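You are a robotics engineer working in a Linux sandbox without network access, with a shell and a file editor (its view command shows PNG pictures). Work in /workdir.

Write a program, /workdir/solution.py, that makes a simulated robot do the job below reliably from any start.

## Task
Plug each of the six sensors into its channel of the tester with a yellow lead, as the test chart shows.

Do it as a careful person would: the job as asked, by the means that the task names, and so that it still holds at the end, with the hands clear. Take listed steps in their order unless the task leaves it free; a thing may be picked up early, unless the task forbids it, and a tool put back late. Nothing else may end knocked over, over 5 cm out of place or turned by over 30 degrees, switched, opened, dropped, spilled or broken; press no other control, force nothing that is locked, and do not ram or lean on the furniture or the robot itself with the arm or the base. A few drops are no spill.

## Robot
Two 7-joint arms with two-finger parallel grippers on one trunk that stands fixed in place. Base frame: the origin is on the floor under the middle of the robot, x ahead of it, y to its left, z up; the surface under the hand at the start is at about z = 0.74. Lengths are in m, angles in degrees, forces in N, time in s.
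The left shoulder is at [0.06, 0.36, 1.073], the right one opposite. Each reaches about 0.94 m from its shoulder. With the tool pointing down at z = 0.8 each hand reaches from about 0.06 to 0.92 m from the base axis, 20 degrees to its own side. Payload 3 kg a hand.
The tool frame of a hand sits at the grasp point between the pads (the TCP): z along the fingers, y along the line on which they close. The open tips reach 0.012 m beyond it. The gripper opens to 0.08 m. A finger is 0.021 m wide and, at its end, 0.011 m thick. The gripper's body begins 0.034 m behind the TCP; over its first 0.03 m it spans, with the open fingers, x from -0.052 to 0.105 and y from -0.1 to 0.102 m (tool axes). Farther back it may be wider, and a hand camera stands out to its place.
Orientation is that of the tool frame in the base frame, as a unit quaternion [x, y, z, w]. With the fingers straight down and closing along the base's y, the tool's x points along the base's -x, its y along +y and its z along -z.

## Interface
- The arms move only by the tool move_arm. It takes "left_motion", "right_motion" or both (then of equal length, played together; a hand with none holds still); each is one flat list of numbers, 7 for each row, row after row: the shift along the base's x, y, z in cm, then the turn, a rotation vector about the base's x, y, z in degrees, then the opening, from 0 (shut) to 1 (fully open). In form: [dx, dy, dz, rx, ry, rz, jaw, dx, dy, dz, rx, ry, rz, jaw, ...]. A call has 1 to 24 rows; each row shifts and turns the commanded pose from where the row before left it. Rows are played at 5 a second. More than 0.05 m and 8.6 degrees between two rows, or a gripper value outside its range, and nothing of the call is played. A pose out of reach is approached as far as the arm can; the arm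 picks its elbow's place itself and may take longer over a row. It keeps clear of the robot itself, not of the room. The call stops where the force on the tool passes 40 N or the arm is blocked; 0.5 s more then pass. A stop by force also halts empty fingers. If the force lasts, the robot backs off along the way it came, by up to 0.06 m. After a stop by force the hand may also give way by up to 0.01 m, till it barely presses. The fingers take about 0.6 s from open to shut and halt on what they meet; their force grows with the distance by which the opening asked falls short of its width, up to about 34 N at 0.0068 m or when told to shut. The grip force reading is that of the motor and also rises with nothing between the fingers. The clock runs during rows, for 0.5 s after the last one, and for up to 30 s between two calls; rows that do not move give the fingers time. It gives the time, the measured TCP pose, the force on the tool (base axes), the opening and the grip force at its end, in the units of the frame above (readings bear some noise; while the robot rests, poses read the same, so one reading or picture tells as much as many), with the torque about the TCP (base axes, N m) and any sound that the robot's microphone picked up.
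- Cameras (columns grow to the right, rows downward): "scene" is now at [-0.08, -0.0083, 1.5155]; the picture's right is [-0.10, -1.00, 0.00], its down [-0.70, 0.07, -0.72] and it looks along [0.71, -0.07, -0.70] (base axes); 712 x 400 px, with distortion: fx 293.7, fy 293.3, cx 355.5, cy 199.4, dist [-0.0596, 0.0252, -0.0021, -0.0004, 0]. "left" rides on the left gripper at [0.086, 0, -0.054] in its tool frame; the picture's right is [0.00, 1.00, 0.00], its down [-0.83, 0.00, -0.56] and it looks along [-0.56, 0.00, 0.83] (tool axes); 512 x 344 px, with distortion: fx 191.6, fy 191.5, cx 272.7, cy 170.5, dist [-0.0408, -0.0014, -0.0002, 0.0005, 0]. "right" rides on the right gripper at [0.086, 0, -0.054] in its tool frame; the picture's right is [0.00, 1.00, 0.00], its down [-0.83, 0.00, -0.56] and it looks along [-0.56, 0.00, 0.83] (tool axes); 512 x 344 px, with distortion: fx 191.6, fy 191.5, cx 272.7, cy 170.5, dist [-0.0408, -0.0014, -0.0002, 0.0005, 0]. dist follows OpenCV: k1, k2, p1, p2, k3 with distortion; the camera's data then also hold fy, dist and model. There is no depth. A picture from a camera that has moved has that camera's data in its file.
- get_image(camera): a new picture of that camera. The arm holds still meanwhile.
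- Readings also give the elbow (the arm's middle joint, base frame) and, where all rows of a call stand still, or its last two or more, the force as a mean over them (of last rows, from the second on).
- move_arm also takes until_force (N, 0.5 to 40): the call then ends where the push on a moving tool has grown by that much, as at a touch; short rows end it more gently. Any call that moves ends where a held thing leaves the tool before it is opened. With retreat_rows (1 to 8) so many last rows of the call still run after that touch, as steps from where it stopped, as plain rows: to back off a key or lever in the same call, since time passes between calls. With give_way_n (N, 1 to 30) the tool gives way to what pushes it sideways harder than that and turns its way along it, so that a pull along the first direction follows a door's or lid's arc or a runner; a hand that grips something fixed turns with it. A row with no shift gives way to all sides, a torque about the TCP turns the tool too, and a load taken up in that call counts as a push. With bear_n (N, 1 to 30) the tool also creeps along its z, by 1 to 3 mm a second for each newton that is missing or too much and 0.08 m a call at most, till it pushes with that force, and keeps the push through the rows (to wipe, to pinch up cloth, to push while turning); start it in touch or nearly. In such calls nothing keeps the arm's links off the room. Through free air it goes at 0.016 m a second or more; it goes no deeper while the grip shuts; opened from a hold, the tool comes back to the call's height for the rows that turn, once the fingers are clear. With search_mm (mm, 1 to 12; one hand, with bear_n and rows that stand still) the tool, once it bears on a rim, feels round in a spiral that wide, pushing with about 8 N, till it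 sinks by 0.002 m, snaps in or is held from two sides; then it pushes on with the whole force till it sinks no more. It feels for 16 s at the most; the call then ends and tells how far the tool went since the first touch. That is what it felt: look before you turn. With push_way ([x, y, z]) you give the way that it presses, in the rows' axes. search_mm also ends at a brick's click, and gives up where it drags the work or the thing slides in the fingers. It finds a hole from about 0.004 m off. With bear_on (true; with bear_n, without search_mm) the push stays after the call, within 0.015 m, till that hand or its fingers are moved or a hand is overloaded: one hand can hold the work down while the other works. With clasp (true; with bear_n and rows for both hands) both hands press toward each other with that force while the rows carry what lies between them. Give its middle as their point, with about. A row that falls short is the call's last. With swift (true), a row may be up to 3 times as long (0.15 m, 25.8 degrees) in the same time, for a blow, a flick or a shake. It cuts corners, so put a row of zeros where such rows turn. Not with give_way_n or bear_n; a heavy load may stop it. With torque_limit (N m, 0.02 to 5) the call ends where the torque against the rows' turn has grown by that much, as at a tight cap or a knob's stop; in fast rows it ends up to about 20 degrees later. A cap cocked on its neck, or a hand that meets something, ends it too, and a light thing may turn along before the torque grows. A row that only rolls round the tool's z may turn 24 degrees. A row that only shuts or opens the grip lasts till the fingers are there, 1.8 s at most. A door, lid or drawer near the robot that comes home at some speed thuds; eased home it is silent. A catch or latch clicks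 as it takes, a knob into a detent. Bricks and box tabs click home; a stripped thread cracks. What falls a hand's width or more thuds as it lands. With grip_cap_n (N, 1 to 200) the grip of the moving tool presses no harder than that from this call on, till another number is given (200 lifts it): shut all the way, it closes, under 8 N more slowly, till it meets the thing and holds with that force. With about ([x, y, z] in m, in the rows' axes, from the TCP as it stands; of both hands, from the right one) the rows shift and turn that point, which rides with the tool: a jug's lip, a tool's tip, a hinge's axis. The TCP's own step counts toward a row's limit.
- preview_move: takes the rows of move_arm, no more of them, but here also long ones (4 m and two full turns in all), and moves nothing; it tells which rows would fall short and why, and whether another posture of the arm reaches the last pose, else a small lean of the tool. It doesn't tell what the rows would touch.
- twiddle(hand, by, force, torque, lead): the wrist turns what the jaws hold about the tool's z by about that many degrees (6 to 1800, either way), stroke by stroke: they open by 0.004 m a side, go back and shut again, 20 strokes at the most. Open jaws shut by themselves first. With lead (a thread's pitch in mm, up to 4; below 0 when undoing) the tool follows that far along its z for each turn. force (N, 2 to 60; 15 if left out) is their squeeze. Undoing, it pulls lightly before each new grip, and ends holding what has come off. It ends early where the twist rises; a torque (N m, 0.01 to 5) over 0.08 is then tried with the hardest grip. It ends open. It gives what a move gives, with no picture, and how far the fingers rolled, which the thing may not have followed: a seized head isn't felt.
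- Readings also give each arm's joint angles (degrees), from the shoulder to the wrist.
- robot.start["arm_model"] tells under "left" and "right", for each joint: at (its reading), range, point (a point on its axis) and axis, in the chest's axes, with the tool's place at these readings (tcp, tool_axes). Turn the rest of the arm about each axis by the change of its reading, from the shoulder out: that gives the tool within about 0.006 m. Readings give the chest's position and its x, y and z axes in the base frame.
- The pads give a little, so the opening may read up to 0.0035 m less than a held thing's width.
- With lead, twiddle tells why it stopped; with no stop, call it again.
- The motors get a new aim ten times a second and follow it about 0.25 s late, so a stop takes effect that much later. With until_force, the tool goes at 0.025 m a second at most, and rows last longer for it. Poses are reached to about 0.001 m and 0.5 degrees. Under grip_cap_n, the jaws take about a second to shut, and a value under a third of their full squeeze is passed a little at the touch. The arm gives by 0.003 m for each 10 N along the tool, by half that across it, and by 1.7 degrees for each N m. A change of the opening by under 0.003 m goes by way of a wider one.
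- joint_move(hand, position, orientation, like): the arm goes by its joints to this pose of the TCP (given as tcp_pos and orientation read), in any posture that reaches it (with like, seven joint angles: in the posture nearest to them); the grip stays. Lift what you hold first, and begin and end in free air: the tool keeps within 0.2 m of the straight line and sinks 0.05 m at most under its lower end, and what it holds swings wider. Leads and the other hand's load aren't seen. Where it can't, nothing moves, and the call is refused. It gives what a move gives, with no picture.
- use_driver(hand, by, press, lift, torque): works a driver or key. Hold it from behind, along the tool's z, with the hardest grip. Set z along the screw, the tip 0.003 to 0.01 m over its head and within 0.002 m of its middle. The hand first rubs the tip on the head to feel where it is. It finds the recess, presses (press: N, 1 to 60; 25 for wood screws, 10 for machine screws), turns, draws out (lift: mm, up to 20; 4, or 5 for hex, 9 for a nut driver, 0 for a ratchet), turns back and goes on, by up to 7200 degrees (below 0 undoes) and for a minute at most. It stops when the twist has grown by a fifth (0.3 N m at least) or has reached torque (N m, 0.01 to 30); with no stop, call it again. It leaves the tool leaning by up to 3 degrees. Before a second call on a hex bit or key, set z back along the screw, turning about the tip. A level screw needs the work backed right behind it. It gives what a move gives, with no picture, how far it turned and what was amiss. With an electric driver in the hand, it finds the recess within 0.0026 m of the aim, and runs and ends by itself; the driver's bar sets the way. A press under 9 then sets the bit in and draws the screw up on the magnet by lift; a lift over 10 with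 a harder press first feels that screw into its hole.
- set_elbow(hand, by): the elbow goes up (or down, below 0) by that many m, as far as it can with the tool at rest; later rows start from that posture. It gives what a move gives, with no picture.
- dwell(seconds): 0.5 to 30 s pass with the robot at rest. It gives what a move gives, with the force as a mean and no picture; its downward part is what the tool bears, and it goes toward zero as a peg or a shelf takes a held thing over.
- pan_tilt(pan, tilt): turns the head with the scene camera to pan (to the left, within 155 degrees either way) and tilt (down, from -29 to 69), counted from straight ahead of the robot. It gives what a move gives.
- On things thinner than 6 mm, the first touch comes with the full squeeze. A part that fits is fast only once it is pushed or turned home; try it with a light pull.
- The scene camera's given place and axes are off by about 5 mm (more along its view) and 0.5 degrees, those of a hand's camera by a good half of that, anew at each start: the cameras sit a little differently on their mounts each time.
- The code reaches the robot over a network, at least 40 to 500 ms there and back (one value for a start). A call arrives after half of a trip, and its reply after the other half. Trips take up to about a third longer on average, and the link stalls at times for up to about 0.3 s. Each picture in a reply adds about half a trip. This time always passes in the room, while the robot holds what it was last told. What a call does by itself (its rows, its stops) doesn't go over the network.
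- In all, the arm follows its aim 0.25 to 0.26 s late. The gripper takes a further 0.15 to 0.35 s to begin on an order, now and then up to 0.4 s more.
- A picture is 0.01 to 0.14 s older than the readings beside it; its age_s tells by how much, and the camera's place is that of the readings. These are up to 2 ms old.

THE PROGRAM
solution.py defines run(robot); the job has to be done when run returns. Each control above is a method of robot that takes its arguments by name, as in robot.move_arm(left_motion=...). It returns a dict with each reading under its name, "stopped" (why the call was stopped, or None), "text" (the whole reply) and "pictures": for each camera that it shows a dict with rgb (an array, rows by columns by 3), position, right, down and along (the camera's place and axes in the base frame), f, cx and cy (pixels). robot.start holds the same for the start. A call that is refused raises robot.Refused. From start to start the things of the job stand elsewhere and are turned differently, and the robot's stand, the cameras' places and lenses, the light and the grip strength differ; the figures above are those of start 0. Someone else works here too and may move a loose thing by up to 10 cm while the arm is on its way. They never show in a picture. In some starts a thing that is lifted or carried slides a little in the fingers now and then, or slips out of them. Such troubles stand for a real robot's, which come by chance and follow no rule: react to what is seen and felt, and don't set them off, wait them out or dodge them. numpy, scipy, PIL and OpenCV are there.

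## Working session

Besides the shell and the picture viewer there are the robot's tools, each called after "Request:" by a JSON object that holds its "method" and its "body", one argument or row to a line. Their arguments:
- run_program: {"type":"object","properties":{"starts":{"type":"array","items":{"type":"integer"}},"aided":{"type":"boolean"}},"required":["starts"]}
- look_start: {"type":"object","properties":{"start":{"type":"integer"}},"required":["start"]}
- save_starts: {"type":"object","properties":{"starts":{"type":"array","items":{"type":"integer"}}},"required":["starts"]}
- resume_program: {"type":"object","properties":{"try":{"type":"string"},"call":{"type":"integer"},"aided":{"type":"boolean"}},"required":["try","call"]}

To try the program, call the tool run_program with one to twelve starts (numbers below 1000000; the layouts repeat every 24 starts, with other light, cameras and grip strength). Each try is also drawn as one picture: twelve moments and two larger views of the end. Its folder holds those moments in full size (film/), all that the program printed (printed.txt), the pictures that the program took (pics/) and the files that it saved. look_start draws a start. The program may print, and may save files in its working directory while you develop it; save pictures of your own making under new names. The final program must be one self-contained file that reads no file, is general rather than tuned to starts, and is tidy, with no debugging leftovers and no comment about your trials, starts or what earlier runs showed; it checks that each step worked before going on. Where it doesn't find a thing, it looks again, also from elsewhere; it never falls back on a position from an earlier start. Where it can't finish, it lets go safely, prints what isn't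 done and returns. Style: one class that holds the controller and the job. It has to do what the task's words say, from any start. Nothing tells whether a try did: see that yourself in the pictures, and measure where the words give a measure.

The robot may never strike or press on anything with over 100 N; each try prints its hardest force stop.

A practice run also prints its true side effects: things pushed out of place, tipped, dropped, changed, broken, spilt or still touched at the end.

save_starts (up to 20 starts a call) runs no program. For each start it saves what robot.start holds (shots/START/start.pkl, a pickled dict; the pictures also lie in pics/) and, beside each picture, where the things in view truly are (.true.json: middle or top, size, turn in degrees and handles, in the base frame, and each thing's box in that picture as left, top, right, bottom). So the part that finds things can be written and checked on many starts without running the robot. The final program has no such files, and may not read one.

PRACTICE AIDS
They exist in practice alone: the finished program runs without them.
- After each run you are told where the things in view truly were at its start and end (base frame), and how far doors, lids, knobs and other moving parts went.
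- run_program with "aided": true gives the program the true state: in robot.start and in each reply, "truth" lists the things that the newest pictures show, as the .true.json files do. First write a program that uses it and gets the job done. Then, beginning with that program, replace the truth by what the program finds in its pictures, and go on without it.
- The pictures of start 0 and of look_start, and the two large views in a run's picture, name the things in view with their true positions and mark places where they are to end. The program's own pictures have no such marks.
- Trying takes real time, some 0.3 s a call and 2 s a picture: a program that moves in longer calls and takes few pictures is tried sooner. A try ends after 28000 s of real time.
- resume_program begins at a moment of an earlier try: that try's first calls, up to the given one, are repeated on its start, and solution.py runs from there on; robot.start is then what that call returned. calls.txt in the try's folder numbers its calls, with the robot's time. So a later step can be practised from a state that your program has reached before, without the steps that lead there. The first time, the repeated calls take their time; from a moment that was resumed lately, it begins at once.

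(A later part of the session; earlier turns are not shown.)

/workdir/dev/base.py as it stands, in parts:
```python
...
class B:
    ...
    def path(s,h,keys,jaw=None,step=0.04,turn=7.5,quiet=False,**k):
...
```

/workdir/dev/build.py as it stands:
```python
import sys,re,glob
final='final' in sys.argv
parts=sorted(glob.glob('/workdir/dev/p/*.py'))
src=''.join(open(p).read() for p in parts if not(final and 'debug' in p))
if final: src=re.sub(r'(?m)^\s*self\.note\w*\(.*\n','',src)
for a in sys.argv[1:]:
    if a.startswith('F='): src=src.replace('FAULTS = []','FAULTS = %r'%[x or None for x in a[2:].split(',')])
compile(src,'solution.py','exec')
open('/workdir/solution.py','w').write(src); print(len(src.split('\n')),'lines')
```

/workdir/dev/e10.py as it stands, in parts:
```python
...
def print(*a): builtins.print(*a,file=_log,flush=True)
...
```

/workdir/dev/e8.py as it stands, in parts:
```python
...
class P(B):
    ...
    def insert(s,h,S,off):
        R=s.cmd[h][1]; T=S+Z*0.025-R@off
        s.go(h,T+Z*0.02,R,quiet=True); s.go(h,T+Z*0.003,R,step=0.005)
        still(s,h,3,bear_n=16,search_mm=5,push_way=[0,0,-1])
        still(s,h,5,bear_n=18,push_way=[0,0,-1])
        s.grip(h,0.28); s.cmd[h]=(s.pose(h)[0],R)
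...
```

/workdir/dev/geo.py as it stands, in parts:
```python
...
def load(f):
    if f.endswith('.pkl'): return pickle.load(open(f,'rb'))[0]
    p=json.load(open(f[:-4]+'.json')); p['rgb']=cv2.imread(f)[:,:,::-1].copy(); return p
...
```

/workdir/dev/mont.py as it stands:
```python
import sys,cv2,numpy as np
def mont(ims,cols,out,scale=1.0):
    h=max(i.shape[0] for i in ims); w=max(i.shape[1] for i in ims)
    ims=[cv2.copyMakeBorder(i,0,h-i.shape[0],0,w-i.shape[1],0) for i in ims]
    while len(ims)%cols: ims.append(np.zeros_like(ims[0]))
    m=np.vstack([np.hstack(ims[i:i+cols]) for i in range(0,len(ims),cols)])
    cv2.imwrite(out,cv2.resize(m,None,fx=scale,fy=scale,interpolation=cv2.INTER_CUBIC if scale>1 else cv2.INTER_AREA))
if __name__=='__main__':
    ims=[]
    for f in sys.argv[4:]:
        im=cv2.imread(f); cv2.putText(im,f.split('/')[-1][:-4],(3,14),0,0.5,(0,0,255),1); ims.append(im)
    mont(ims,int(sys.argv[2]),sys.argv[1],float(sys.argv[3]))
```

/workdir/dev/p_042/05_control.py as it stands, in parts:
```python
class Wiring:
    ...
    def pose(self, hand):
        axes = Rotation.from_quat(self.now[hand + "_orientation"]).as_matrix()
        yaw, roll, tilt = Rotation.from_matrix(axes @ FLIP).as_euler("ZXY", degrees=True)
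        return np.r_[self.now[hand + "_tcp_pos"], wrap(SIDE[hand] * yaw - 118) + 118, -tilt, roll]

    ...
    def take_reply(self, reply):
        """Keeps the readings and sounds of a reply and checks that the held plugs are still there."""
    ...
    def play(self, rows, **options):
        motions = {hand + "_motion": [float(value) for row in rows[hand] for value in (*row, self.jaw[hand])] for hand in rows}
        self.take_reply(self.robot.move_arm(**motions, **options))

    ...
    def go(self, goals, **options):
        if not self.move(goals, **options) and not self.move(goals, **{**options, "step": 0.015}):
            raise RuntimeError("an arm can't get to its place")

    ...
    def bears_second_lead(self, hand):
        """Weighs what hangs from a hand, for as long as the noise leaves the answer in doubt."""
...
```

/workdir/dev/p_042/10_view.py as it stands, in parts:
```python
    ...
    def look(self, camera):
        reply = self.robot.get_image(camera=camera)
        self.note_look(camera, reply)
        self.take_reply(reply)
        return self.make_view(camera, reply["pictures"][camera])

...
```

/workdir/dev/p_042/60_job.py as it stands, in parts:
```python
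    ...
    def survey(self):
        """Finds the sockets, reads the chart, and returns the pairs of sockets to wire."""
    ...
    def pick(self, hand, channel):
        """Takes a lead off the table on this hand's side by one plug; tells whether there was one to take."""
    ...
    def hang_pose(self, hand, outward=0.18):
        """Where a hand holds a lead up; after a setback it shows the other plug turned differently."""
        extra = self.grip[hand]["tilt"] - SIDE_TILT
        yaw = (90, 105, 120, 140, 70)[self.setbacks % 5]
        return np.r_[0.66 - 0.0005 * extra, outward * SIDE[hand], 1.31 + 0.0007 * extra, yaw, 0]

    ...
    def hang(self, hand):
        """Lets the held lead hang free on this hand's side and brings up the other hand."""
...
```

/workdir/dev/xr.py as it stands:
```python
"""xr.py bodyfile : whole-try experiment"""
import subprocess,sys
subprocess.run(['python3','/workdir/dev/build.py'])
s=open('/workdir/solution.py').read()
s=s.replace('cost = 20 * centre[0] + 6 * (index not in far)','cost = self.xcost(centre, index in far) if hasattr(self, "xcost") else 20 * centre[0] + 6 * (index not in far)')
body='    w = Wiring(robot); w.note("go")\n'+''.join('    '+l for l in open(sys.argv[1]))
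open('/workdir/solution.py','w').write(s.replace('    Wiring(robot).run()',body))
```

Request:
{"method": "resume_program", "body": {
  "try": "040_start2046",
  "call": 32,
  "aided": true
}}

```text
start 2046: the program crashed; ended at 71 s after 3 calls; force stops 0; side effects: tw lead b is still touched; picture: runs/044_start2046/film.png
truly, at the start (base frame, m): test lead middle [0.602, 0.345, 0.743]; test plug middle [0.585, 0.226, 0.747], turned 100.0 degrees; test plug middle [0.633, 0.229, 0.747], turned 79.0 degrees; test lead middle [0.762, 0.313, 0.744]; test plug middle [0.681, 0.225, 0.747], turned 140.0 degrees; test plug middle [0.722, 0.2, 0.747], turned 177.0 degrees; test lead middle [0.788, 0.322, 0.746]; test plug middle [0.766, 0.198, 0.747], turned 88.0 degrees; test plug middle [0.812, 0.213, 0.747], turned 111.0 degrees; test lead middle [0.571, -0.4, 0.743]; test plug middle [0.61, -0.287, 0.747], turned -97.0 degrees; test plug middle [0.651, -0.311, 0.747], turned -126.0 degrees; test lead middle [0.689, -0.343, 0.743]; test plug middle [0.698, -0.224, 0.747], turned -100.0 degrees; test plug middle [0.744, -0.237, 0.747], turned -119.0 degrees; test lead middle [0.835, -0.395, 0.743]
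truly, at the end (base frame, m): test lead middle [0.602, 0.345, 0.743]; test plug middle [0.585, 0.226, 0.747], turned 100.0 degrees; test plug middle [0.633, 0.229, 0.747], turned 79.0 degrees; test lead middle [0.761, 0.313, 0.744]; test plug middle [0.681, 0.225, 0.747], turned 152.0 degrees; test plug middle [0.722, 0.2, 0.747], turned 63.0 degrees; test lead middle [0.788, 0.322, 0.746]; test plug middle [0.766, 0.199, 0.747], turned 88.0 degrees; test plug middle [0.812, 0.212, 0.747], turned 110.0 degrees; test lead middle [0.571, -0.4, 0.743]; test plug middle [0.61, -0.287, 0.747], turned -97.0 degrees; test plug middle [0.651, -0.311, 0.747], turned -126.0 degrees; test lead middle [0.689, -0.343, 0.743]; test plug middle [0.698, -0.224, 0.747], turned -100.0 degrees; test plug middle [0.744, -0.237, 0.747], turned -119.0 degrees; test lead middle [0.835, -0.395, 0.743]
Traceback (most recent call last):
  File "solution.py", line 1215, in run
    w.go({"right": (0.52, 0.04, 0.95, -45, 85)})
    ~~~~^^^^^^^^^^^^^^^^^^^^^^^^^^^^^^^^^^^^^^^^
  File "solution.py", line 217, in go
    raise RuntimeError("an arm can't get to its place")
RuntimeError: an arm can't get to its place
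```

```bash
cd /workdir/dev; sed -i '1s/.*/w.move({"right": (0.53, -0.08, 0.96, -35, 80)}); print(w.pose("right").round(2))/' x7.txt; python3 xp.py x7.txt ../runs/040_start2046/p011.pkl
```

```text
1207 lines
```

Request:
{"method": "resume_program", "body": {
  "try": "040_start2046",
  "call": 32,
  "aided": true
}}

```text
start 2046: the program ran to its end; ended at 91 s after 21 calls; force stops 0; side effects: tw lead b is still touched; picture: runs/045_start2046/film.png
truly, at the start (base frame, m): test lead middle [0.602, 0.345, 0.743]; test plug middle [0.585, 0.226, 0.747], turned 100.0 degrees; test plug middle [0.633, 0.229, 0.747], turned 79.0 degrees; test lead middle [0.762, 0.313, 0.744]; test plug middle [0.681, 0.225, 0.747], turned 140.0 degrees; test plug middle [0.722, 0.2, 0.747], turned 177.0 degrees; test lead middle [0.788, 0.322, 0.746]; test plug middle [0.766, 0.198, 0.747], turned 88.0 degrees; test plug middle [0.812, 0.213, 0.747], turned 111.0 degrees; test lead middle [0.571, -0.4, 0.743]; test plug middle [0.61, -0.287, 0.747], turned -97.0 degrees; test plug middle [0.651, -0.311, 0.747], turned -126.0 degrees; test lead middle [0.689, -0.343, 0.743]; test plug middle [0.698, -0.224, 0.747], turned -100.0 degrees; test plug middle [0.744, -0.237, 0.747], turned -119.0 degrees; test lead middle [0.835, -0.395, 0.743]
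truly, at the end (base frame, m): test lead middle [0.602, 0.345, 0.743]; test plug middle [0.585, 0.226, 0.747], turned 105.0 degrees; test plug middle [0.633, 0.229, 0.747], turned 79.0 degrees; test lead middle [0.665, 0.353, 1.156]; test plug middle [0.652, 0.357, 0.954], turned 34.0 degrees; test plug middle [0.66, 0.287, 1.296], turned 89.0 degrees; test lead middle [0.637, 0.374, 0.746]; test plug middle [0.736, 0.308, 0.747], turned -36.0 degrees; test plug middle [0.72, 0.297, 0.747], turned 131.0 degrees; test lead middle [0.571, -0.4, 0.743]; test plug middle [0.61, -0.287, 0.747], turned -97.0 degrees; test plug middle [0.651, -0.311, 0.747], turned -126.0 degrees; test lead middle [0.689, -0.343, 0.743]; test plug middle [0.698, -0.224, 0.747], turned -100.0 degrees; test plug middle [0.744, -0.237, 0.747], turned -119.0 degrees; test lead middle [0.835, -0.395, 0.743]
[  0.53  -0.11   0.97 -21.94  72.51  -0.09]
0.84 [[0.585, 0.226, 0.747], [0.633, 0.229, 0.747], [0.681, 0.225, 0.747], [0.723, 0.22, 0.831], [0.772, 0.208, 0.752], [0.811, 0.206, 0.747]]
0.90 [[0.585, 0.226, 0.747], [0.633, 0.229, 0.747], [0.678, 0.223, 0.749], [0.723, 0.237, 0.887], [0.781, 0.21, 0.749], [0.823, 0.205, 0.749]]
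0.96 [[0.585, 0.226, 0.747], [0.633, 0.229, 0.747], [0.679, 0.22, 0.752], [0.725, 0.256, 0.943], [0.782, 0.207, 0.752], [0.825, 0.203, 0.752]]
1.01 [[0.585, 0.226, 0.747], [0.633, 0.229, 0.747], [0.679, 0.215, 0.759], [0.714, 0.26, 0.996], [0.784, 0.239, 0.756], [0.81, 0.248, 0.754]]
1.06 [[0.585, 0.226, 0.747], [0.633, 0.229, 0.747], [0.689, 0.241, 0.763], [0.706, 0.264, 1.05], [0.783, 0.238, 0.757], [0.78, 0.269, 0.763]]
1.12 [[0.585, 0.226, 0.747], [0.633, 0.229, 0.747], [0.688, 0.277, 0.781], [0.696, 0.271, 1.102], [0.774, 0.249, 0.76], [0.747, 0.283, 0.795]]
1.17 [[0.585, 0.226, 0.747], [0.633, 0.229, 0.747], [0.662, 0.383, 0.82], [0.686, 0.275, 1.154], [0.736, 0.308, 0.747], [0.72, 0.297, 0.747]]
1.24 [[0.585, 0.226, 0.747], [0.633, 0.229, 0.747], [0.699, 0.303, 0.886], [0.673, 0.281, 1.226], [0.736, 0.308, 0.747], [0.72, 0.297, 0.747]]
1.31 [[0.585, 0.226, 0.747], [0.633, 0.229, 0.747], [0.652, 0.358, 0.954], [0.66, 0.287, 1.296], [0.736, 0.308, 0.747], [0.72, 0.297, 0.747]]
```

```bash
cd /workdir; python3 - <<'E'
import pickle,cv2,sys,re,numpy as np
sys.path.insert(0,'dev')
from mont import mont
ims=[]
for n in range(1,7):
    im=pickle.load(open(f'runs/045_start2046/p{n:03d}.pkl','rb'))[0]['rgb'][:,:,::-1][0:260,0:230].copy(); ims.append(cv2.resize(im,None,fx=2,fy=2,interpolation=cv2.INTER_CUBIC))
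mont(ims,3,'v/a.png',1.0)
E
```

```text
(no output)
```

View /workdir/v/a.png

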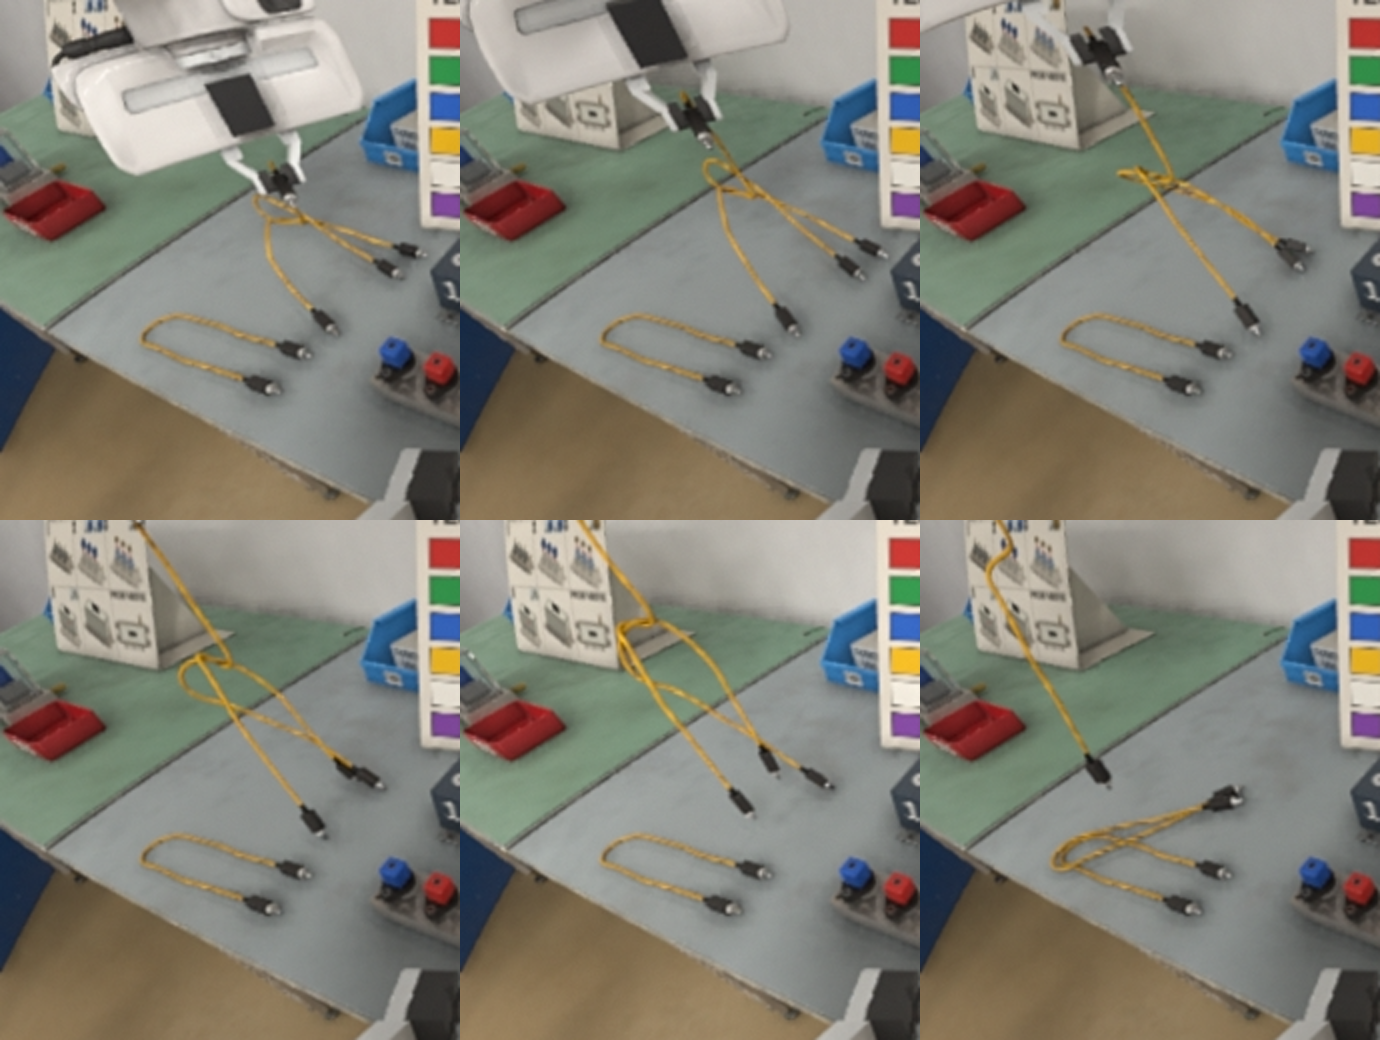

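```bash
cd /workdir/dev; cat > x8.txt <<'E'
import random
v = random.SystemRandom().choice([1, 2])
w.free_run = lambda *a: 0
w.xcost = lambda c, far: 300 * abs(c[0] - 0.722)
w.survey()
w.pick("left", 2)
b = w.pose("left"); c = np.r_[w.hang_pose("left", 0.29), 0]
if v == 1:
    for s in (0.15, 0.3, 0.45, 0.6, 0.8):
        w.go({"left": b + s * (c - b)}, step=0.02); w.take_reply(robot.dwell(seconds=0.5))
else:
    for s in np.arange(0.2, 0.8, 0.06):
        w.go({"left": b + s * (c - b)}, step=0.02)
        w.play({"left": np.outer((-4.5, 4.5) * 2, (0, 0, 1, 0, 0, 0))})
w.hang("left")
two = w.bears_second_lead("left"); w.look("right")
print("variant", v, two, sorted(t["centre"][2] for t in w.truth if t["name"] == "test plug" and t["centre"][2] > 0.76))
E
python3 xr.py x8.txt
```

```text
1207 lines
```

Request:
{"method": "run_program", "body": {
  "starts": [2694,2718,2742,2766,2790,2814,2838,2862,2886,2910],
  "aided": true
}}

```text
start 2694: the program ran to its end; ended at 120 s after 61 calls; force stops 0; side effects: tw lead b is still touched; picture: runs/046_start2694/film.png
truly, at the start (base frame, m): test lead middle [0.602, 0.345, 0.743]; test plug middle [0.585, 0.226, 0.747], turned 100.0 degrees; test plug middle [0.633, 0.229, 0.747], turned 79.0 degrees; test lead middle [0.762, 0.313, 0.744]; test plug middle [0.681, 0.225, 0.747], turned 140.0 degrees; test plug middle [0.722, 0.2, 0.747], turned 177.0 degrees; test lead middle [0.788, 0.322, 0.746]; test plug middle [0.766, 0.198, 0.747], turned 88.0 degrees; test plug middle [0.812, 0.213, 0.747], turned 111.0 degrees; test lead middle [0.571, -0.4, 0.743]; test plug middle [0.61, -0.287, 0.747], turned -97.0 degrees; test plug middle [0.651, -0.311, 0.747], turned -126.0 degrees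; test lead middle [0.689, -0.343, 0.743]; test plug middle [0.698, -0.224, 0.747], turned -100.0 degrees; test plug middle [0.744, -0.237, 0.747], turned -119.0 degrees; test lead middle [0.835, -0.395, 0.743]
truly, at the end (base frame, m): test lead middle [0.602, 0.345, 0.743]; test plug middle [0.585, 0.226, 0.747], turned 100.0 degrees; test plug middle [0.633, 0.229, 0.747], turned 79.0 degrees; test lead middle [0.669, 0.239, 1.155]; test plug middle [0.662, 0.239, 0.952], turned 36.0 degrees; test plug middle [0.66, 0.178, 1.297], turned 90.0 degrees; test lead middle [0.638, 0.41, 0.755]; test plug middle [0.718, 0.325, 0.747], turned 44.0 degrees; test plug middle [0.705, 0.316, 0.747], turned 38.0 degrees; test lead middle [0.571, -0.4, 0.743]; test plug middle [0.61, -0.287, 0.747], turned -97.0 degrees; test plug middle [0.651, -0.311, 0.747], turned -126.0 degrees; test lead middle [0.689, -0.343, 0.743]; test plug middle [0.698, -0.224, 0.747], turned -100.0 degrees; test plug middle [0.744, -0.237, 0.747], turned -119.0 degrees; test lead middle [0.835, -0.395, 0.743]
variant 2 False [0.952, 1.297]

start 2718: the program ran to its end; ended at 110 s after 60 calls; force stops 0; side effects: tw lead b is still touched; picture: runs/046_start2718/film.png
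truly, at the start (base frame, m): test lead middle [0.602, 0.345, 0.743]; test plug middle [0.585, 0.226, 0.747], turned 100.0 degrees; test plug middle [0.633, 0.229, 0.747], turned 79.0 degrees; test lead middle [0.762, 0.313, 0.744]; test plug middle [0.681, 0.225, 0.747], turned 140.0 degrees; test plug middle [0.722, 0.2, 0.747], turned 177.0 degrees; test lead middle [0.788, 0.322, 0.746]; test plug middle [0.766, 0.198, 0.747], turned 88.0 degrees; test plug middle [0.812, 0.213, 0.747], turned 111.0 degrees; test lead middle [0.571, -0.4, 0.743]; test plug middle [0.61, -0.287, 0.747], turned -97.0 degrees; test plug middle [0.651, -0.311, 0.747], turned -126.0 degrees; test lead middle [0.689, -0.343, 0.743]; test plug middle [0.698, -0.224, 0.747], turned -100.0 degrees; test plug middle [0.744, -0.237, 0.747], turned -119.0 degrees; test lead middle [0.835, -0.395, 0.743]
truly, at the end (base frame, m): test lead middle [0.602, 0.345, 0.743]; test plug middle [0.585, 0.226, 0.747], turned 107.0 degrees; test plug middle [0.633, 0.229, 0.747], turned 65.0 degrees; test lead middle [0.67, 0.239, 1.147]; test plug middle [0.66, 0.242, 0.937], turned -33.0 degrees; test plug middle [0.66, 0.177, 1.298], turned 90.0 degrees; test lead middle [0.685, 0.362, 0.744]; test plug middle [0.784, 0.288, 0.747], turned -51.0 degrees; test plug middle [0.76, 0.288, 0.747], turned 123.0 degrees; test lead middle [0.571, -0.4, 0.743]; test plug middle [0.61, -0.287, 0.747], turned -97.0 degrees; test plug middle [0.651, -0.311, 0.747], turned -126.0 degrees; test lead middle [0.689, -0.343, 0.743]; test plug middle [0.698, -0.224, 0.747], turned -100.0 degrees; test plug middle [0.744, -0.237, 0.747], turned -119.0 degrees; test lead middle [0.835, -0.395, 0.743]
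variant 2 False [0.937, 1.298]

start 2742: the program ran to its end; ended at 119 s after 61 calls; force stops 0; side effects: tw lead b is still touched; picture: runs/046_start2742/film.png
truly, at the start (base frame, m): test lead middle [0.602, 0.345, 0.743]; test plug middle [0.585, 0.226, 0.747], turned 100.0 degrees; test plug middle [0.633, 0.229, 0.747], turned 79.0 degrees; test lead middle [0.762, 0.313, 0.744]; test plug middle [0.681, 0.225, 0.747], turned 140.0 degrees; test plug middle [0.722, 0.2, 0.747], turned 177.0 degrees; test lead middle [0.788, 0.322, 0.746]; test plug middle [0.766, 0.198, 0.747], turned 88.0 degrees; test plug middle [0.812, 0.213, 0.747], turned 111.0 degrees; test lead middle [0.571, -0.4, 0.743]; test plug middle [0.61, -0.287, 0.747], turned -97.0 degrees; test plug middle [0.651, -0.311, 0.747], turned -126.0 degrees; test lead middle [0.689, -0.343, 0.743]; test plug middle [0.698, -0.224, 0.747], turned -100.0 degrees; test plug middle [0.744, -0.237, 0.747], turned -119.0 degrees; test lead middle [0.835, -0.395, 0.743]
truly, at the end (base frame, m): test lead middle [0.602, 0.345, 0.743]; test plug middle [0.585, 0.226, 0.747], turned 100.0 degrees; test plug middle [0.633, 0.229, 0.747], turned 79.0 degrees; test lead middle [0.657, 0.218, 1.167]; test plug middle [0.651, 0.2, 0.988], turned -152.0 degrees; test plug middle [0.66, 0.177, 1.296], turned 89.0 degrees; test lead middle [0.669, 0.235, 1.088]; test plug middle [0.677, 0.229, 0.966], turned -125.0 degrees; test plug middle [0.664, 0.251, 0.974], turned -132.0 degrees; test lead middle [0.571, -0.4, 0.743]; test plug middle [0.61, -0.287, 0.747], turned -97.0 degrees; test plug middle [0.651, -0.311, 0.747], turned -126.0 degrees; test lead middle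 [0.689, -0.343, 0.743]; test plug middle [0.698, -0.224, 0.747], turned -100.0 degrees; test plug middle [0.744, -0.237, 0.747], turned -119.0 degrees; test lead middle [0.835, -0.395, 0.743]
variant 2 True [0.966, 0.974, 0.988, 1.296]

start 2766: the program ran to its end; ended at 106 s after 48 calls; force stops 0; side effects: tw lead b is still touched; picture: runs/046_start2766/film.png
truly, at the start (base frame, m): test lead middle [0.602, 0.345, 0.743]; test plug middle [0.585, 0.226, 0.747], turned 100.0 degrees; test plug middle [0.633, 0.229, 0.747], turned 79.0 degrees; test lead middle [0.762, 0.313, 0.744]; test plug middle [0.681, 0.225, 0.747], turned 140.0 degrees; test plug middle [0.722, 0.2, 0.747], turned 177.0 degrees; test lead middle [0.788, 0.322, 0.746]; test plug middle [0.766, 0.198, 0.747], turned 88.0 degrees; test plug middle [0.812, 0.213, 0.747], turned 111.0 degrees; test lead middle [0.571, -0.4, 0.743]; test plug middle [0.61, -0.287, 0.747], turned -97.0 degrees; test plug middle [0.651, -0.311, 0.747], turned -126.0 degrees; test lead middle [0.689, -0.343, 0.743]; test plug middle [0.698, -0.224, 0.747], turned -100.0 degrees; test plug middle [0.744, -0.237, 0.747], turned -119.0 degrees; test lead middle [0.835, -0.395, 0.743]
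truly, at the end (base frame, m): test lead middle [0.602, 0.345, 0.743]; test plug middle [0.585, 0.226, 0.747], turned 100.0 degrees; test plug middle [0.633, 0.229, 0.747], turned 79.0 degrees; test lead middle [0.67, 0.237, 1.147]; test plug middle [0.66, 0.241, 0.937], turned -36.0 degrees; test plug middle [0.66, 0.176, 1.298], turned 90.0 degrees; test lead middle [0.711, 0.361, 0.769]; test plug middle [0.767, 0.242, 0.75], turned 28.0 degrees; test plug middle [0.744, 0.276, 0.75], turned 25.0 degrees; test lead middle [0.571, -0.4, 0.743]; test plug middle [0.61, -0.287, 0.747], turned -97.0 degrees; test plug middle [0.651, -0.311, 0.747], turned -126.0 degrees; test lead middle [0.689, -0.343, 0.743]; test plug middle [0.698, -0.224, 0.747], turned -100.0 degrees; test plug middle [0.744, -0.237, 0.747], turned -119.0 degrees; test lead middle [0.835, -0.395, 0.743]
variant 1 False [0.937, 1.298]

start 2790: the program ran to its end; ended at 127 s after 60 calls; force stops 0; side effects: tw lead b is still touched; picture: runs/046_start2790/film.png
truly, at the start (base frame, m): test lead middle [0.602, 0.345, 0.743]; test plug middle [0.585, 0.226, 0.747], turned 100.0 degrees; test plug middle [0.633, 0.229, 0.747], turned 79.0 degrees; test lead middle [0.762, 0.313, 0.744]; test plug middle [0.681, 0.225, 0.747], turned 140.0 degrees; test plug middle [0.722, 0.2, 0.747], turned 177.0 degrees; test lead middle [0.788, 0.322, 0.746]; test plug middle [0.766, 0.198, 0.747], turned 88.0 degrees; test plug middle [0.812, 0.213, 0.747], turned 111.0 degrees; test lead middle [0.571, -0.4, 0.743]; test plug middle [0.61, -0.287, 0.747], turned -97.0 degrees; test plug middle [0.651, -0.311, 0.747], turned -126.0 degrees; test lead middle [0.689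, -0.343, 0.743]; test plug middle [0.698, -0.224, 0.747], turned -100.0 degrees; test plug middle [0.744, -0.237, 0.747], turned -119.0 degrees; test lead middle [0.835, -0.395, 0.743]
truly, at the end (base frame, m): test lead middle [0.602, 0.345, 0.743]; test plug middle [0.585, 0.226, 0.747], turned 100.0 degrees; test plug middle [0.633, 0.229, 0.747], turned 79.0 degrees; test lead middle [0.658, 0.22, 1.171]; test plug middle [0.652, 0.203, 0.991], turned -152.0 degrees; test plug middle [0.662, 0.179, 1.297], turned 92.0 degrees; test lead middle [0.67, 0.238, 1.091]; test plug middle [0.679, 0.23, 0.97], turned -126.0 degrees; test plug middle [0.665, 0.254, 0.978], turned -133.0 degrees; test lead middle [0.571, -0.4, 0.743]; test plug middle [0.61, -0.287, 0.747], turned -97.0 degrees; test plug middle [0.651, -0.311, 0.747], turned -126.0 degrees; test lead middle [0.689, -0.343, 0.743]; test plug middle [0.698, -0.224, 0.747], turned -100.0 degrees; test plug middle [0.744, -0.237, 0.747], turned -119.0 degrees; test lead middle [0.835, -0.395, 0.743]
variant 2 True [0.97, 0.978, 0.991, 1.297]

start 2814: the program ran to its end; ended at 121 s after 60 calls; force stops 0; side effects: tw lead b is still touched; picture: runs/046_start2814/film.png
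truly, at the start (base frame, m): test lead middle [0.602, 0.345, 0.743]; test plug middle [0.585, 0.226, 0.747], turned 100.0 degrees; test plug middle [0.633, 0.229, 0.747], turned 79.0 degrees; test lead middle [0.762, 0.313, 0.744]; test plug middle [0.681, 0.225, 0.747], turned 140.0 degrees; test plug middle [0.722, 0.2, 0.747], turned 177.0 degrees; test lead middle [0.788, 0.322, 0.746]; test plug middle [0.766, 0.198, 0.747], turned 88.0 degrees; test plug middle [0.812, 0.213, 0.747], turned 111.0 degrees; test lead middle [0.571, -0.4, 0.743]; test plug middle [0.61, -0.287, 0.747], turned -97.0 degrees; test plug middle [0.651, -0.311, 0.747], turned -126.0 degrees; test lead middle [0.689, -0.343, 0.743]; test plug middle [0.698, -0.224, 0.747], turned -100.0 degrees; test plug middle [0.744, -0.237, 0.747], turned -119.0 degrees; test lead middle [0.835, -0.395, 0.743]
truly, at the end (base frame, m): test lead middle [0.602, 0.345, 0.743]; test plug middle [0.585, 0.226, 0.747], turned 100.0 degrees; test plug middle [0.633, 0.229, 0.747], turned 79.0 degrees; test lead middle [0.657, 0.22, 1.169]; test plug middle [0.652, 0.204, 0.987], turned -155.0 degrees; test plug middle [0.66, 0.18, 1.297], turned 88.0 degrees; test lead middle [0.67, 0.237, 1.095]; test plug middle [0.678, 0.232, 0.971], turned -116.0 degrees; test plug middle [0.663, 0.253, 0.985], turned -122.0 degrees; test lead middle [0.571, -0.4, 0.743]; test plug middle [0.61, -0.287, 0.747], turned -97.0 degrees; test plug middle [0.651, -0.311, 0.747], turned -126.0 degrees; test lead middle [0.689, -0.343, 0.743]; test plug middle [0.698, -0.224, 0.747], turned -100.0 degrees; test plug middle [0.744, -0.237, 0.747], turned -119.0 degrees; test lead middle [0.835, -0.395, 0.743]
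variant 2 True [0.971, 0.985, 0.987, 1.297]

start 2838: the program ran to its end; ended at 118 s after 60 calls; force stops 0; side effects: tw lead b is still touched; picture: runs/046_start2838/film.png
truly, at the start (base frame, m): test lead middle [0.602, 0.345, 0.743]; test plug middle [0.585, 0.226, 0.747], turned 100.0 degrees; test plug middle [0.633, 0.229, 0.747], turned 79.0 degrees; test lead middle [0.762, 0.313, 0.744]; test plug middle [0.681, 0.225, 0.747], turned 140.0 degrees; test plug middle [0.722, 0.2, 0.747], turned 177.0 degrees; test lead middle [0.788, 0.322, 0.746]; test plug middle [0.766, 0.198, 0.747], turned 88.0 degrees; test plug middle [0.812, 0.213, 0.747], turned 111.0 degrees; test lead middle [0.571, -0.4, 0.743]; test plug middle [0.61, -0.287, 0.747], turned -97.0 degrees; test plug middle [0.651, -0.311, 0.747], turned -126.0 degrees; test lead middle [0.689, -0.343, 0.743]; test plug middle [0.698, -0.224, 0.747], turned -100.0 degrees; test plug middle [0.744, -0.237, 0.747], turned -119.0 degrees; test lead middle [0.835, -0.395, 0.743]
truly, at the end (base frame, m): test lead middle [0.602, 0.345, 0.743]; test plug middle [0.585, 0.226, 0.747], turned 100.0 degrees; test plug middle [0.633, 0.229, 0.747], turned 79.0 degrees; test lead middle [0.662, 0.217, 1.156]; test plug middle [0.666, 0.203, 0.962], turned 141.0 degrees; test plug middle [0.661, 0.177, 1.296], turned 87.0 degrees; test lead middle [0.661, 0.24, 1.063]; test plug middle [0.665, 0.249, 0.946], turned 139.0 degrees; test plug middle [0.657, 0.234, 0.948], turned 139.0 degrees; test lead middle [0.571, -0.4, 0.743]; test plug middle [0.61, -0.287, 0.747], turned -97.0 degrees; test plug middle [0.651, -0.311, 0.747], turned -126.0 degrees; test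 lead middle [0.689, -0.343, 0.743]; test plug middle [0.698, -0.224, 0.747], turned -100.0 degrees; test plug middle [0.744, -0.237, 0.747], turned -119.0 degrees; test lead middle [0.835, -0.395, 0.743]
variant 2 True [0.946, 0.948, 0.962, 1.296]

start 2862: the program ran to its end; ended at 110 s after 49 calls; force stops 0; side effects: tw lead b is still touched; picture: runs/046_start2862/film.png
truly, at the start (base frame, m): test lead middle [0.602, 0.345, 0.743]; test plug middle [0.585, 0.226, 0.747], turned 100.0 degrees; test plug middle [0.633, 0.229, 0.747], turned 79.0 degrees; test lead middle [0.762, 0.313, 0.744]; test plug middle [0.681, 0.225, 0.747], turned 140.0 degrees; test plug middle [0.722, 0.2, 0.747], turned 177.0 degrees; test lead middle [0.788, 0.322, 0.746]; test plug middle [0.766, 0.198, 0.747], turned 88.0 degrees; test plug middle [0.812, 0.213, 0.747], turned 111.0 degrees; test lead middle [0.571, -0.4, 0.743]; test plug middle [0.61, -0.287, 0.747], turned -97.0 degrees; test plug middle [0.651, -0.311, 0.747], turned -126.0 degrees; test lead middle [0.689, -0.343, 0.743]; test plug middle [0.698, -0.224, 0.747], turned -100.0 degrees; test plug middle [0.744, -0.237, 0.747], turned -119.0 degrees; test lead middle [0.835, -0.395, 0.743]
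truly, at the end (base frame, m): test lead middle [0.602, 0.345, 0.743]; test plug middle [0.585, 0.226, 0.747], turned 100.0 degrees; test plug middle [0.633, 0.229, 0.747], turned 79.0 degrees; test lead middle [0.67, 0.24, 1.149]; test plug middle [0.66, 0.245, 0.94], turned -35.0 degrees; test plug middle [0.66, 0.178, 1.296], turned 89.0 degrees; test lead middle [0.686, 0.361, 0.744]; test plug middle [0.763, 0.257, 0.747], turned 118.0 degrees; test plug middle [0.734, 0.272, 0.747], turned 176.0 degrees; test lead middle [0.571, -0.4, 0.743]; test plug middle [0.61, -0.287, 0.747], turned -97.0 degrees; test plug middle [0.651, -0.311, 0.747], turned -126.0 degrees; test lead middle [0.689, -0.343, 0.743]; test plug middle [0.698, -0.224, 0.747], turned -100.0 degrees; test plug middle [0.744, -0.237, 0.747], turned -119.0 degrees; test lead middle [0.835, -0.395, 0.743]
variant 1 False [0.94, 1.296]

start 2886: the program ran to its end; ended at 118 s after 61 calls; force stops 0; side effects: tw lead b is still touched; picture: runs/046_start2886/film.png
truly, at the start (base frame, m): test lead middle [0.602, 0.345, 0.743]; test plug middle [0.585, 0.226, 0.747], turned 100.0 degrees; test plug middle [0.633, 0.229, 0.747], turned 79.0 degrees; test lead middle [0.762, 0.313, 0.744]; test plug middle [0.681, 0.225, 0.747], turned 140.0 degrees; test plug middle [0.722, 0.2, 0.747], turned 177.0 degrees; test lead middle [0.788, 0.322, 0.746]; test plug middle [0.766, 0.198, 0.747], turned 88.0 degrees; test plug middle [0.812, 0.213, 0.747], turned 111.0 degrees; test lead middle [0.571, -0.4, 0.743]; test plug middle [0.61, -0.287, 0.747], turned -97.0 degrees; test plug middle [0.651, -0.311, 0.747], turned -126.0 degrees; test lead middle [0.689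, -0.343, 0.743]; test plug middle [0.698, -0.224, 0.747], turned -100.0 degrees; test plug middle [0.744, -0.237, 0.747], turned -119.0 degrees; test lead middle [0.835, -0.395, 0.743]
truly, at the end (base frame, m): test lead middle [0.602, 0.345, 0.743]; test plug middle [0.585, 0.226, 0.747], turned 100.0 degrees; test plug middle [0.633, 0.229, 0.747], turned 79.0 degrees; test lead middle [0.666, 0.218, 1.158]; test plug middle [0.674, 0.206, 0.966], turned 178.0 degrees; test plug middle [0.661, 0.177, 1.297], turned 89.0 degrees; test lead middle [0.659, 0.237, 1.06]; test plug middle [0.665, 0.247, 0.943], turned 133.0 degrees; test plug middle [0.655, 0.232, 0.946], turned 133.0 degrees; test lead middle [0.571, -0.4, 0.743]; test plug middle [0.61, -0.287, 0.747], turned -97.0 degrees; test plug middle [0.651, -0.311, 0.747], turned -126.0 degrees; test lead middle [0.689, -0.343, 0.743]; test plug middle [0.698, -0.224, 0.747], turned -100.0 degrees; test plug middle [0.744, -0.237, 0.747], turned -119.0 degrees; test lead middle [0.835, -0.395, 0.743]
variant 2 True [0.943, 0.946, 0.966, 1.297]

start 2910: the program ran to its end; ended at 100 s after 49 calls; force stops 0; side effects: tw lead b is still touched; picture: runs/046_start2910/film.png
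truly, at the start (base frame, m): test lead middle [0.602, 0.345, 0.743]; test plug middle [0.585, 0.226, 0.747], turned 100.0 degrees; test plug middle [0.633, 0.229, 0.747], turned 79.0 degrees; test lead middle [0.762, 0.313, 0.744]; test plug middle [0.681, 0.225, 0.747], turned 140.0 degrees; test plug middle [0.722, 0.2, 0.747], turned 177.0 degrees; test lead middle [0.788, 0.322, 0.746]; test plug middle [0.766, 0.198, 0.747], turned 88.0 degrees; test plug middle [0.812, 0.213, 0.747], turned 111.0 degrees; test lead middle [0.571, -0.4, 0.743]; test plug middle [0.61, -0.287, 0.747], turned -97.0 degrees; test plug middle [0.651, -0.311, 0.747], turned -126.0 degrees; test lead middle [0.689, -0.343, 0.743]; test plug middle [0.698, -0.224, 0.747], turned -100.0 degrees; test plug middle [0.744, -0.237, 0.747], turned -119.0 degrees; test lead middle [0.835, -0.395, 0.743]
truly, at the end (base frame, m): test lead middle [0.602, 0.345, 0.743]; test plug middle [0.585, 0.226, 0.747], turned 100.0 degrees; test plug middle [0.633, 0.229, 0.747], turned 79.0 degrees; test lead middle [0.656, 0.218, 1.17]; test plug middle [0.644, 0.204, 0.989], turned -172.0 degrees; test plug middle [0.659, 0.175, 1.296], turned 90.0 degrees; test lead middle [0.671, 0.232, 1.095]; test plug middle [0.677, 0.224, 0.97], turned -140.0 degrees; test plug middle [0.668, 0.25, 0.985], turned -145.0 degrees; test lead middle [0.571, -0.4, 0.743]; test plug middle [0.61, -0.287, 0.747], turned -97.0 degrees; test plug middle [0.651, -0.311, 0.747], turned -126.0 degrees; test lead middle [0.689, -0.343, 0.743]; test plug middle [0.698, -0.224, 0.747], turned -100.0 degrees; test plug middle [0.744, -0.237, 0.747], turned -119.0 degrees; test lead middle [0.835, -0.395, 0.743]
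variant 1 True [0.97, 0.985, 0.989, 1.296]
```

```bash
cd /workdir/dev; python3 build.py final; awk 'length>120 {print FILENAME":"FNR": "length": "$0}' ../solution.py | cut -c15-200; python3 -m pyflakes ../solution.py 2>&1 | head; python3 -m pycodestyle --version 2>&1 | head -1
```

```text
1134 lines
:190: 127:         motions = {hand + "_motion": [float(value) for row in rows[hand] for value in (*row, self.jaw[hand])] for hand in rows}
:195: 133:         return [np.r_[100 * (poses[k + 1][:3] - poses[k][:3]), Rotation.from_matrix(axes[k + 1] @ axes[k].T).as_rotvec(degrees=True)]
:241: 132:         self.grip[hand] = {"tip": (tip - pose[:3]) @ self.tool_axes(hand, pose) * (1, 0, 1), "tilt": tilt, "true": true, "tries": 0}
:254: 129:         reply = self.robot.preview_move(**{hand + "_motion": [float(value) for row in rows for value in (*row, self.jaw[hand])]})
:306: 133:         score, patch = self.socket_score(view, "sensor", grid(channels.mean(0) + 0.14 * front, 0.09, 0.18, step, front, along), step)
:340: 134:                 errors = [(to_pixels(self.placed(view), self.sockets[seen]) - pixels).ravel() / 0.25 for view, seen, pixels in sights]
:342: 121:                 return np.concatenate(errors + bends + [x[:12] / np.tile([1.7, 1.7, 5, 0.2, 0.2, 0.25], 2), x[12:] / 20])
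:392: 132:                    for font in (cv2.FONT_HERSHEY_SIMPLEX, cv2.FONT_HERSHEY_DUPLEX, cv2.FONT_HERSHEY_COMPLEX) for weight in (12, 18)]
:438: 125:                 points = grid(column[0] + pitch * (row * down + 8.33 * right), 0.48 * pitch, 0.45 * pitch, step, down, right)
:448: 127:         self.board = middle, np.column_stack([down, right, np.cross(down, right)]), np.array([3.9 * pitch, 5.1 * pitch, 0.004])
:466: 133:             view["yellow"] = np.clip((yellow - 0.5 * cv2.morphologyEx(yellow, cv2.MORPH_OPEN, np.ones((21, 21))) - 0.1) / 0.45, 0, 1)
:496: 127:         """Refines a plug's centre and axes (z along the pin); freedom gives the leeway in mm and degrees of the base frame."""
:514: 137:             return np.column_stack([(misfit(x + step) - misfit(x - step)) / (2 * step.sum()) for step in np.diag([0.2] * 3 + [1.0] * 3)])
:564: 123:         score = sum(self.plug_score(view, line[:, None], pins, (0.028, 0.032, 0.036)) for view in views) - 0.3 * pins[:, 2]
:626: 122:         body = [(x, y, z) for x in (-0.032, 0, 0.032) for y in np.linspace(-0.1, 0.1, 15) for z in (-0.034, -0.065, -0.1)]
:627: 143:         body += [(x, y, z) for x, z, half in ((-0.052, -0.045, 0.04), (0.098, -0.048, 0.015), (0.105, -0.07, 0.015)) for y in (-half, 0, half)]
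:657: 131:         if not self.move({hand: self.home(hand)}) or np.abs(np.subtract(self.now[hand + "_joint angles"], HOME_JOINTS)).max() > 15:
:726: 124:             landing = [grid(centre - 0.008 * pin + gap * aside, 0.012, 0.008, 0.002, pin, aside) for gap in (-0.019, 0.019)]
:730: 122:             for tilt, skew, roll in itertools.product((*tilts, 110), (0, -10, 10, -20, 20), (0, -8, 8, -18, 18, -30, 30)):
:734: 129:                 ways.append((cost + 0.04 * abs(skew) + 0.02 * (tilt - SIDE_TILT) + 0.1 * abs(roll) + 8 * (not true), pose, true))
:739: 160:                     if self.clearance(tips).min() > 0.004 and self.clearance(rest, self.obstacles() + lying).min() > 0.005 and rest[:, 2].min() > TABLE + 0.005:
:761: 123:         """Grips a lying plug and lifts it. After a miss the fingers come down before or behind it and slide into place."""
:821: 123:         self.go({hand: self.hang_pose(hand, 0.29), other: (0.53, -0.12 * side, 1.02, 0, FRONT_TILT)}, step=0.035, least=18)
:877: 124:         """Looks at the plug that hangs from the other hand; returns the nearer view and the plug's centre, axes and fit."""
:907: 124:         """The pose so far short of a hanging plug, its pin's end once the fingers have squared it, and its upright tilt."""
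:912: 136:         return np.r_[centre + swing @ (GRIP_HEIGHT * Z - short * approach), yaw, tilt, 0], centre - swing @ (PLUG_HALF * Z), tilt - lean
:931: 126:         """Brings the upper hand's plug over the channel; the lower hand waits on the inner side, so the slack falls there."""
:935: 135:         wait = np.r_[self.sockets[sensor][0] - 0.03, self.sockets[channel][1] - 0.04 * side, self.sockets[sensor][2], 0, FRONT_TILT, 0]
:952: 123:         """Seats the held plug: brushes cables off the socket with the pin, feels for the hole and pushes till it snaps."""
:1071: 122:             plug = max(self.plug_score(view, self.sockets[[socket]] + 0.0155 * Z, -Z, (0.027, 0.03))[0] for view in views)
python3.13: No module named pyflakes
python3.13: No module named pycodestyle
```

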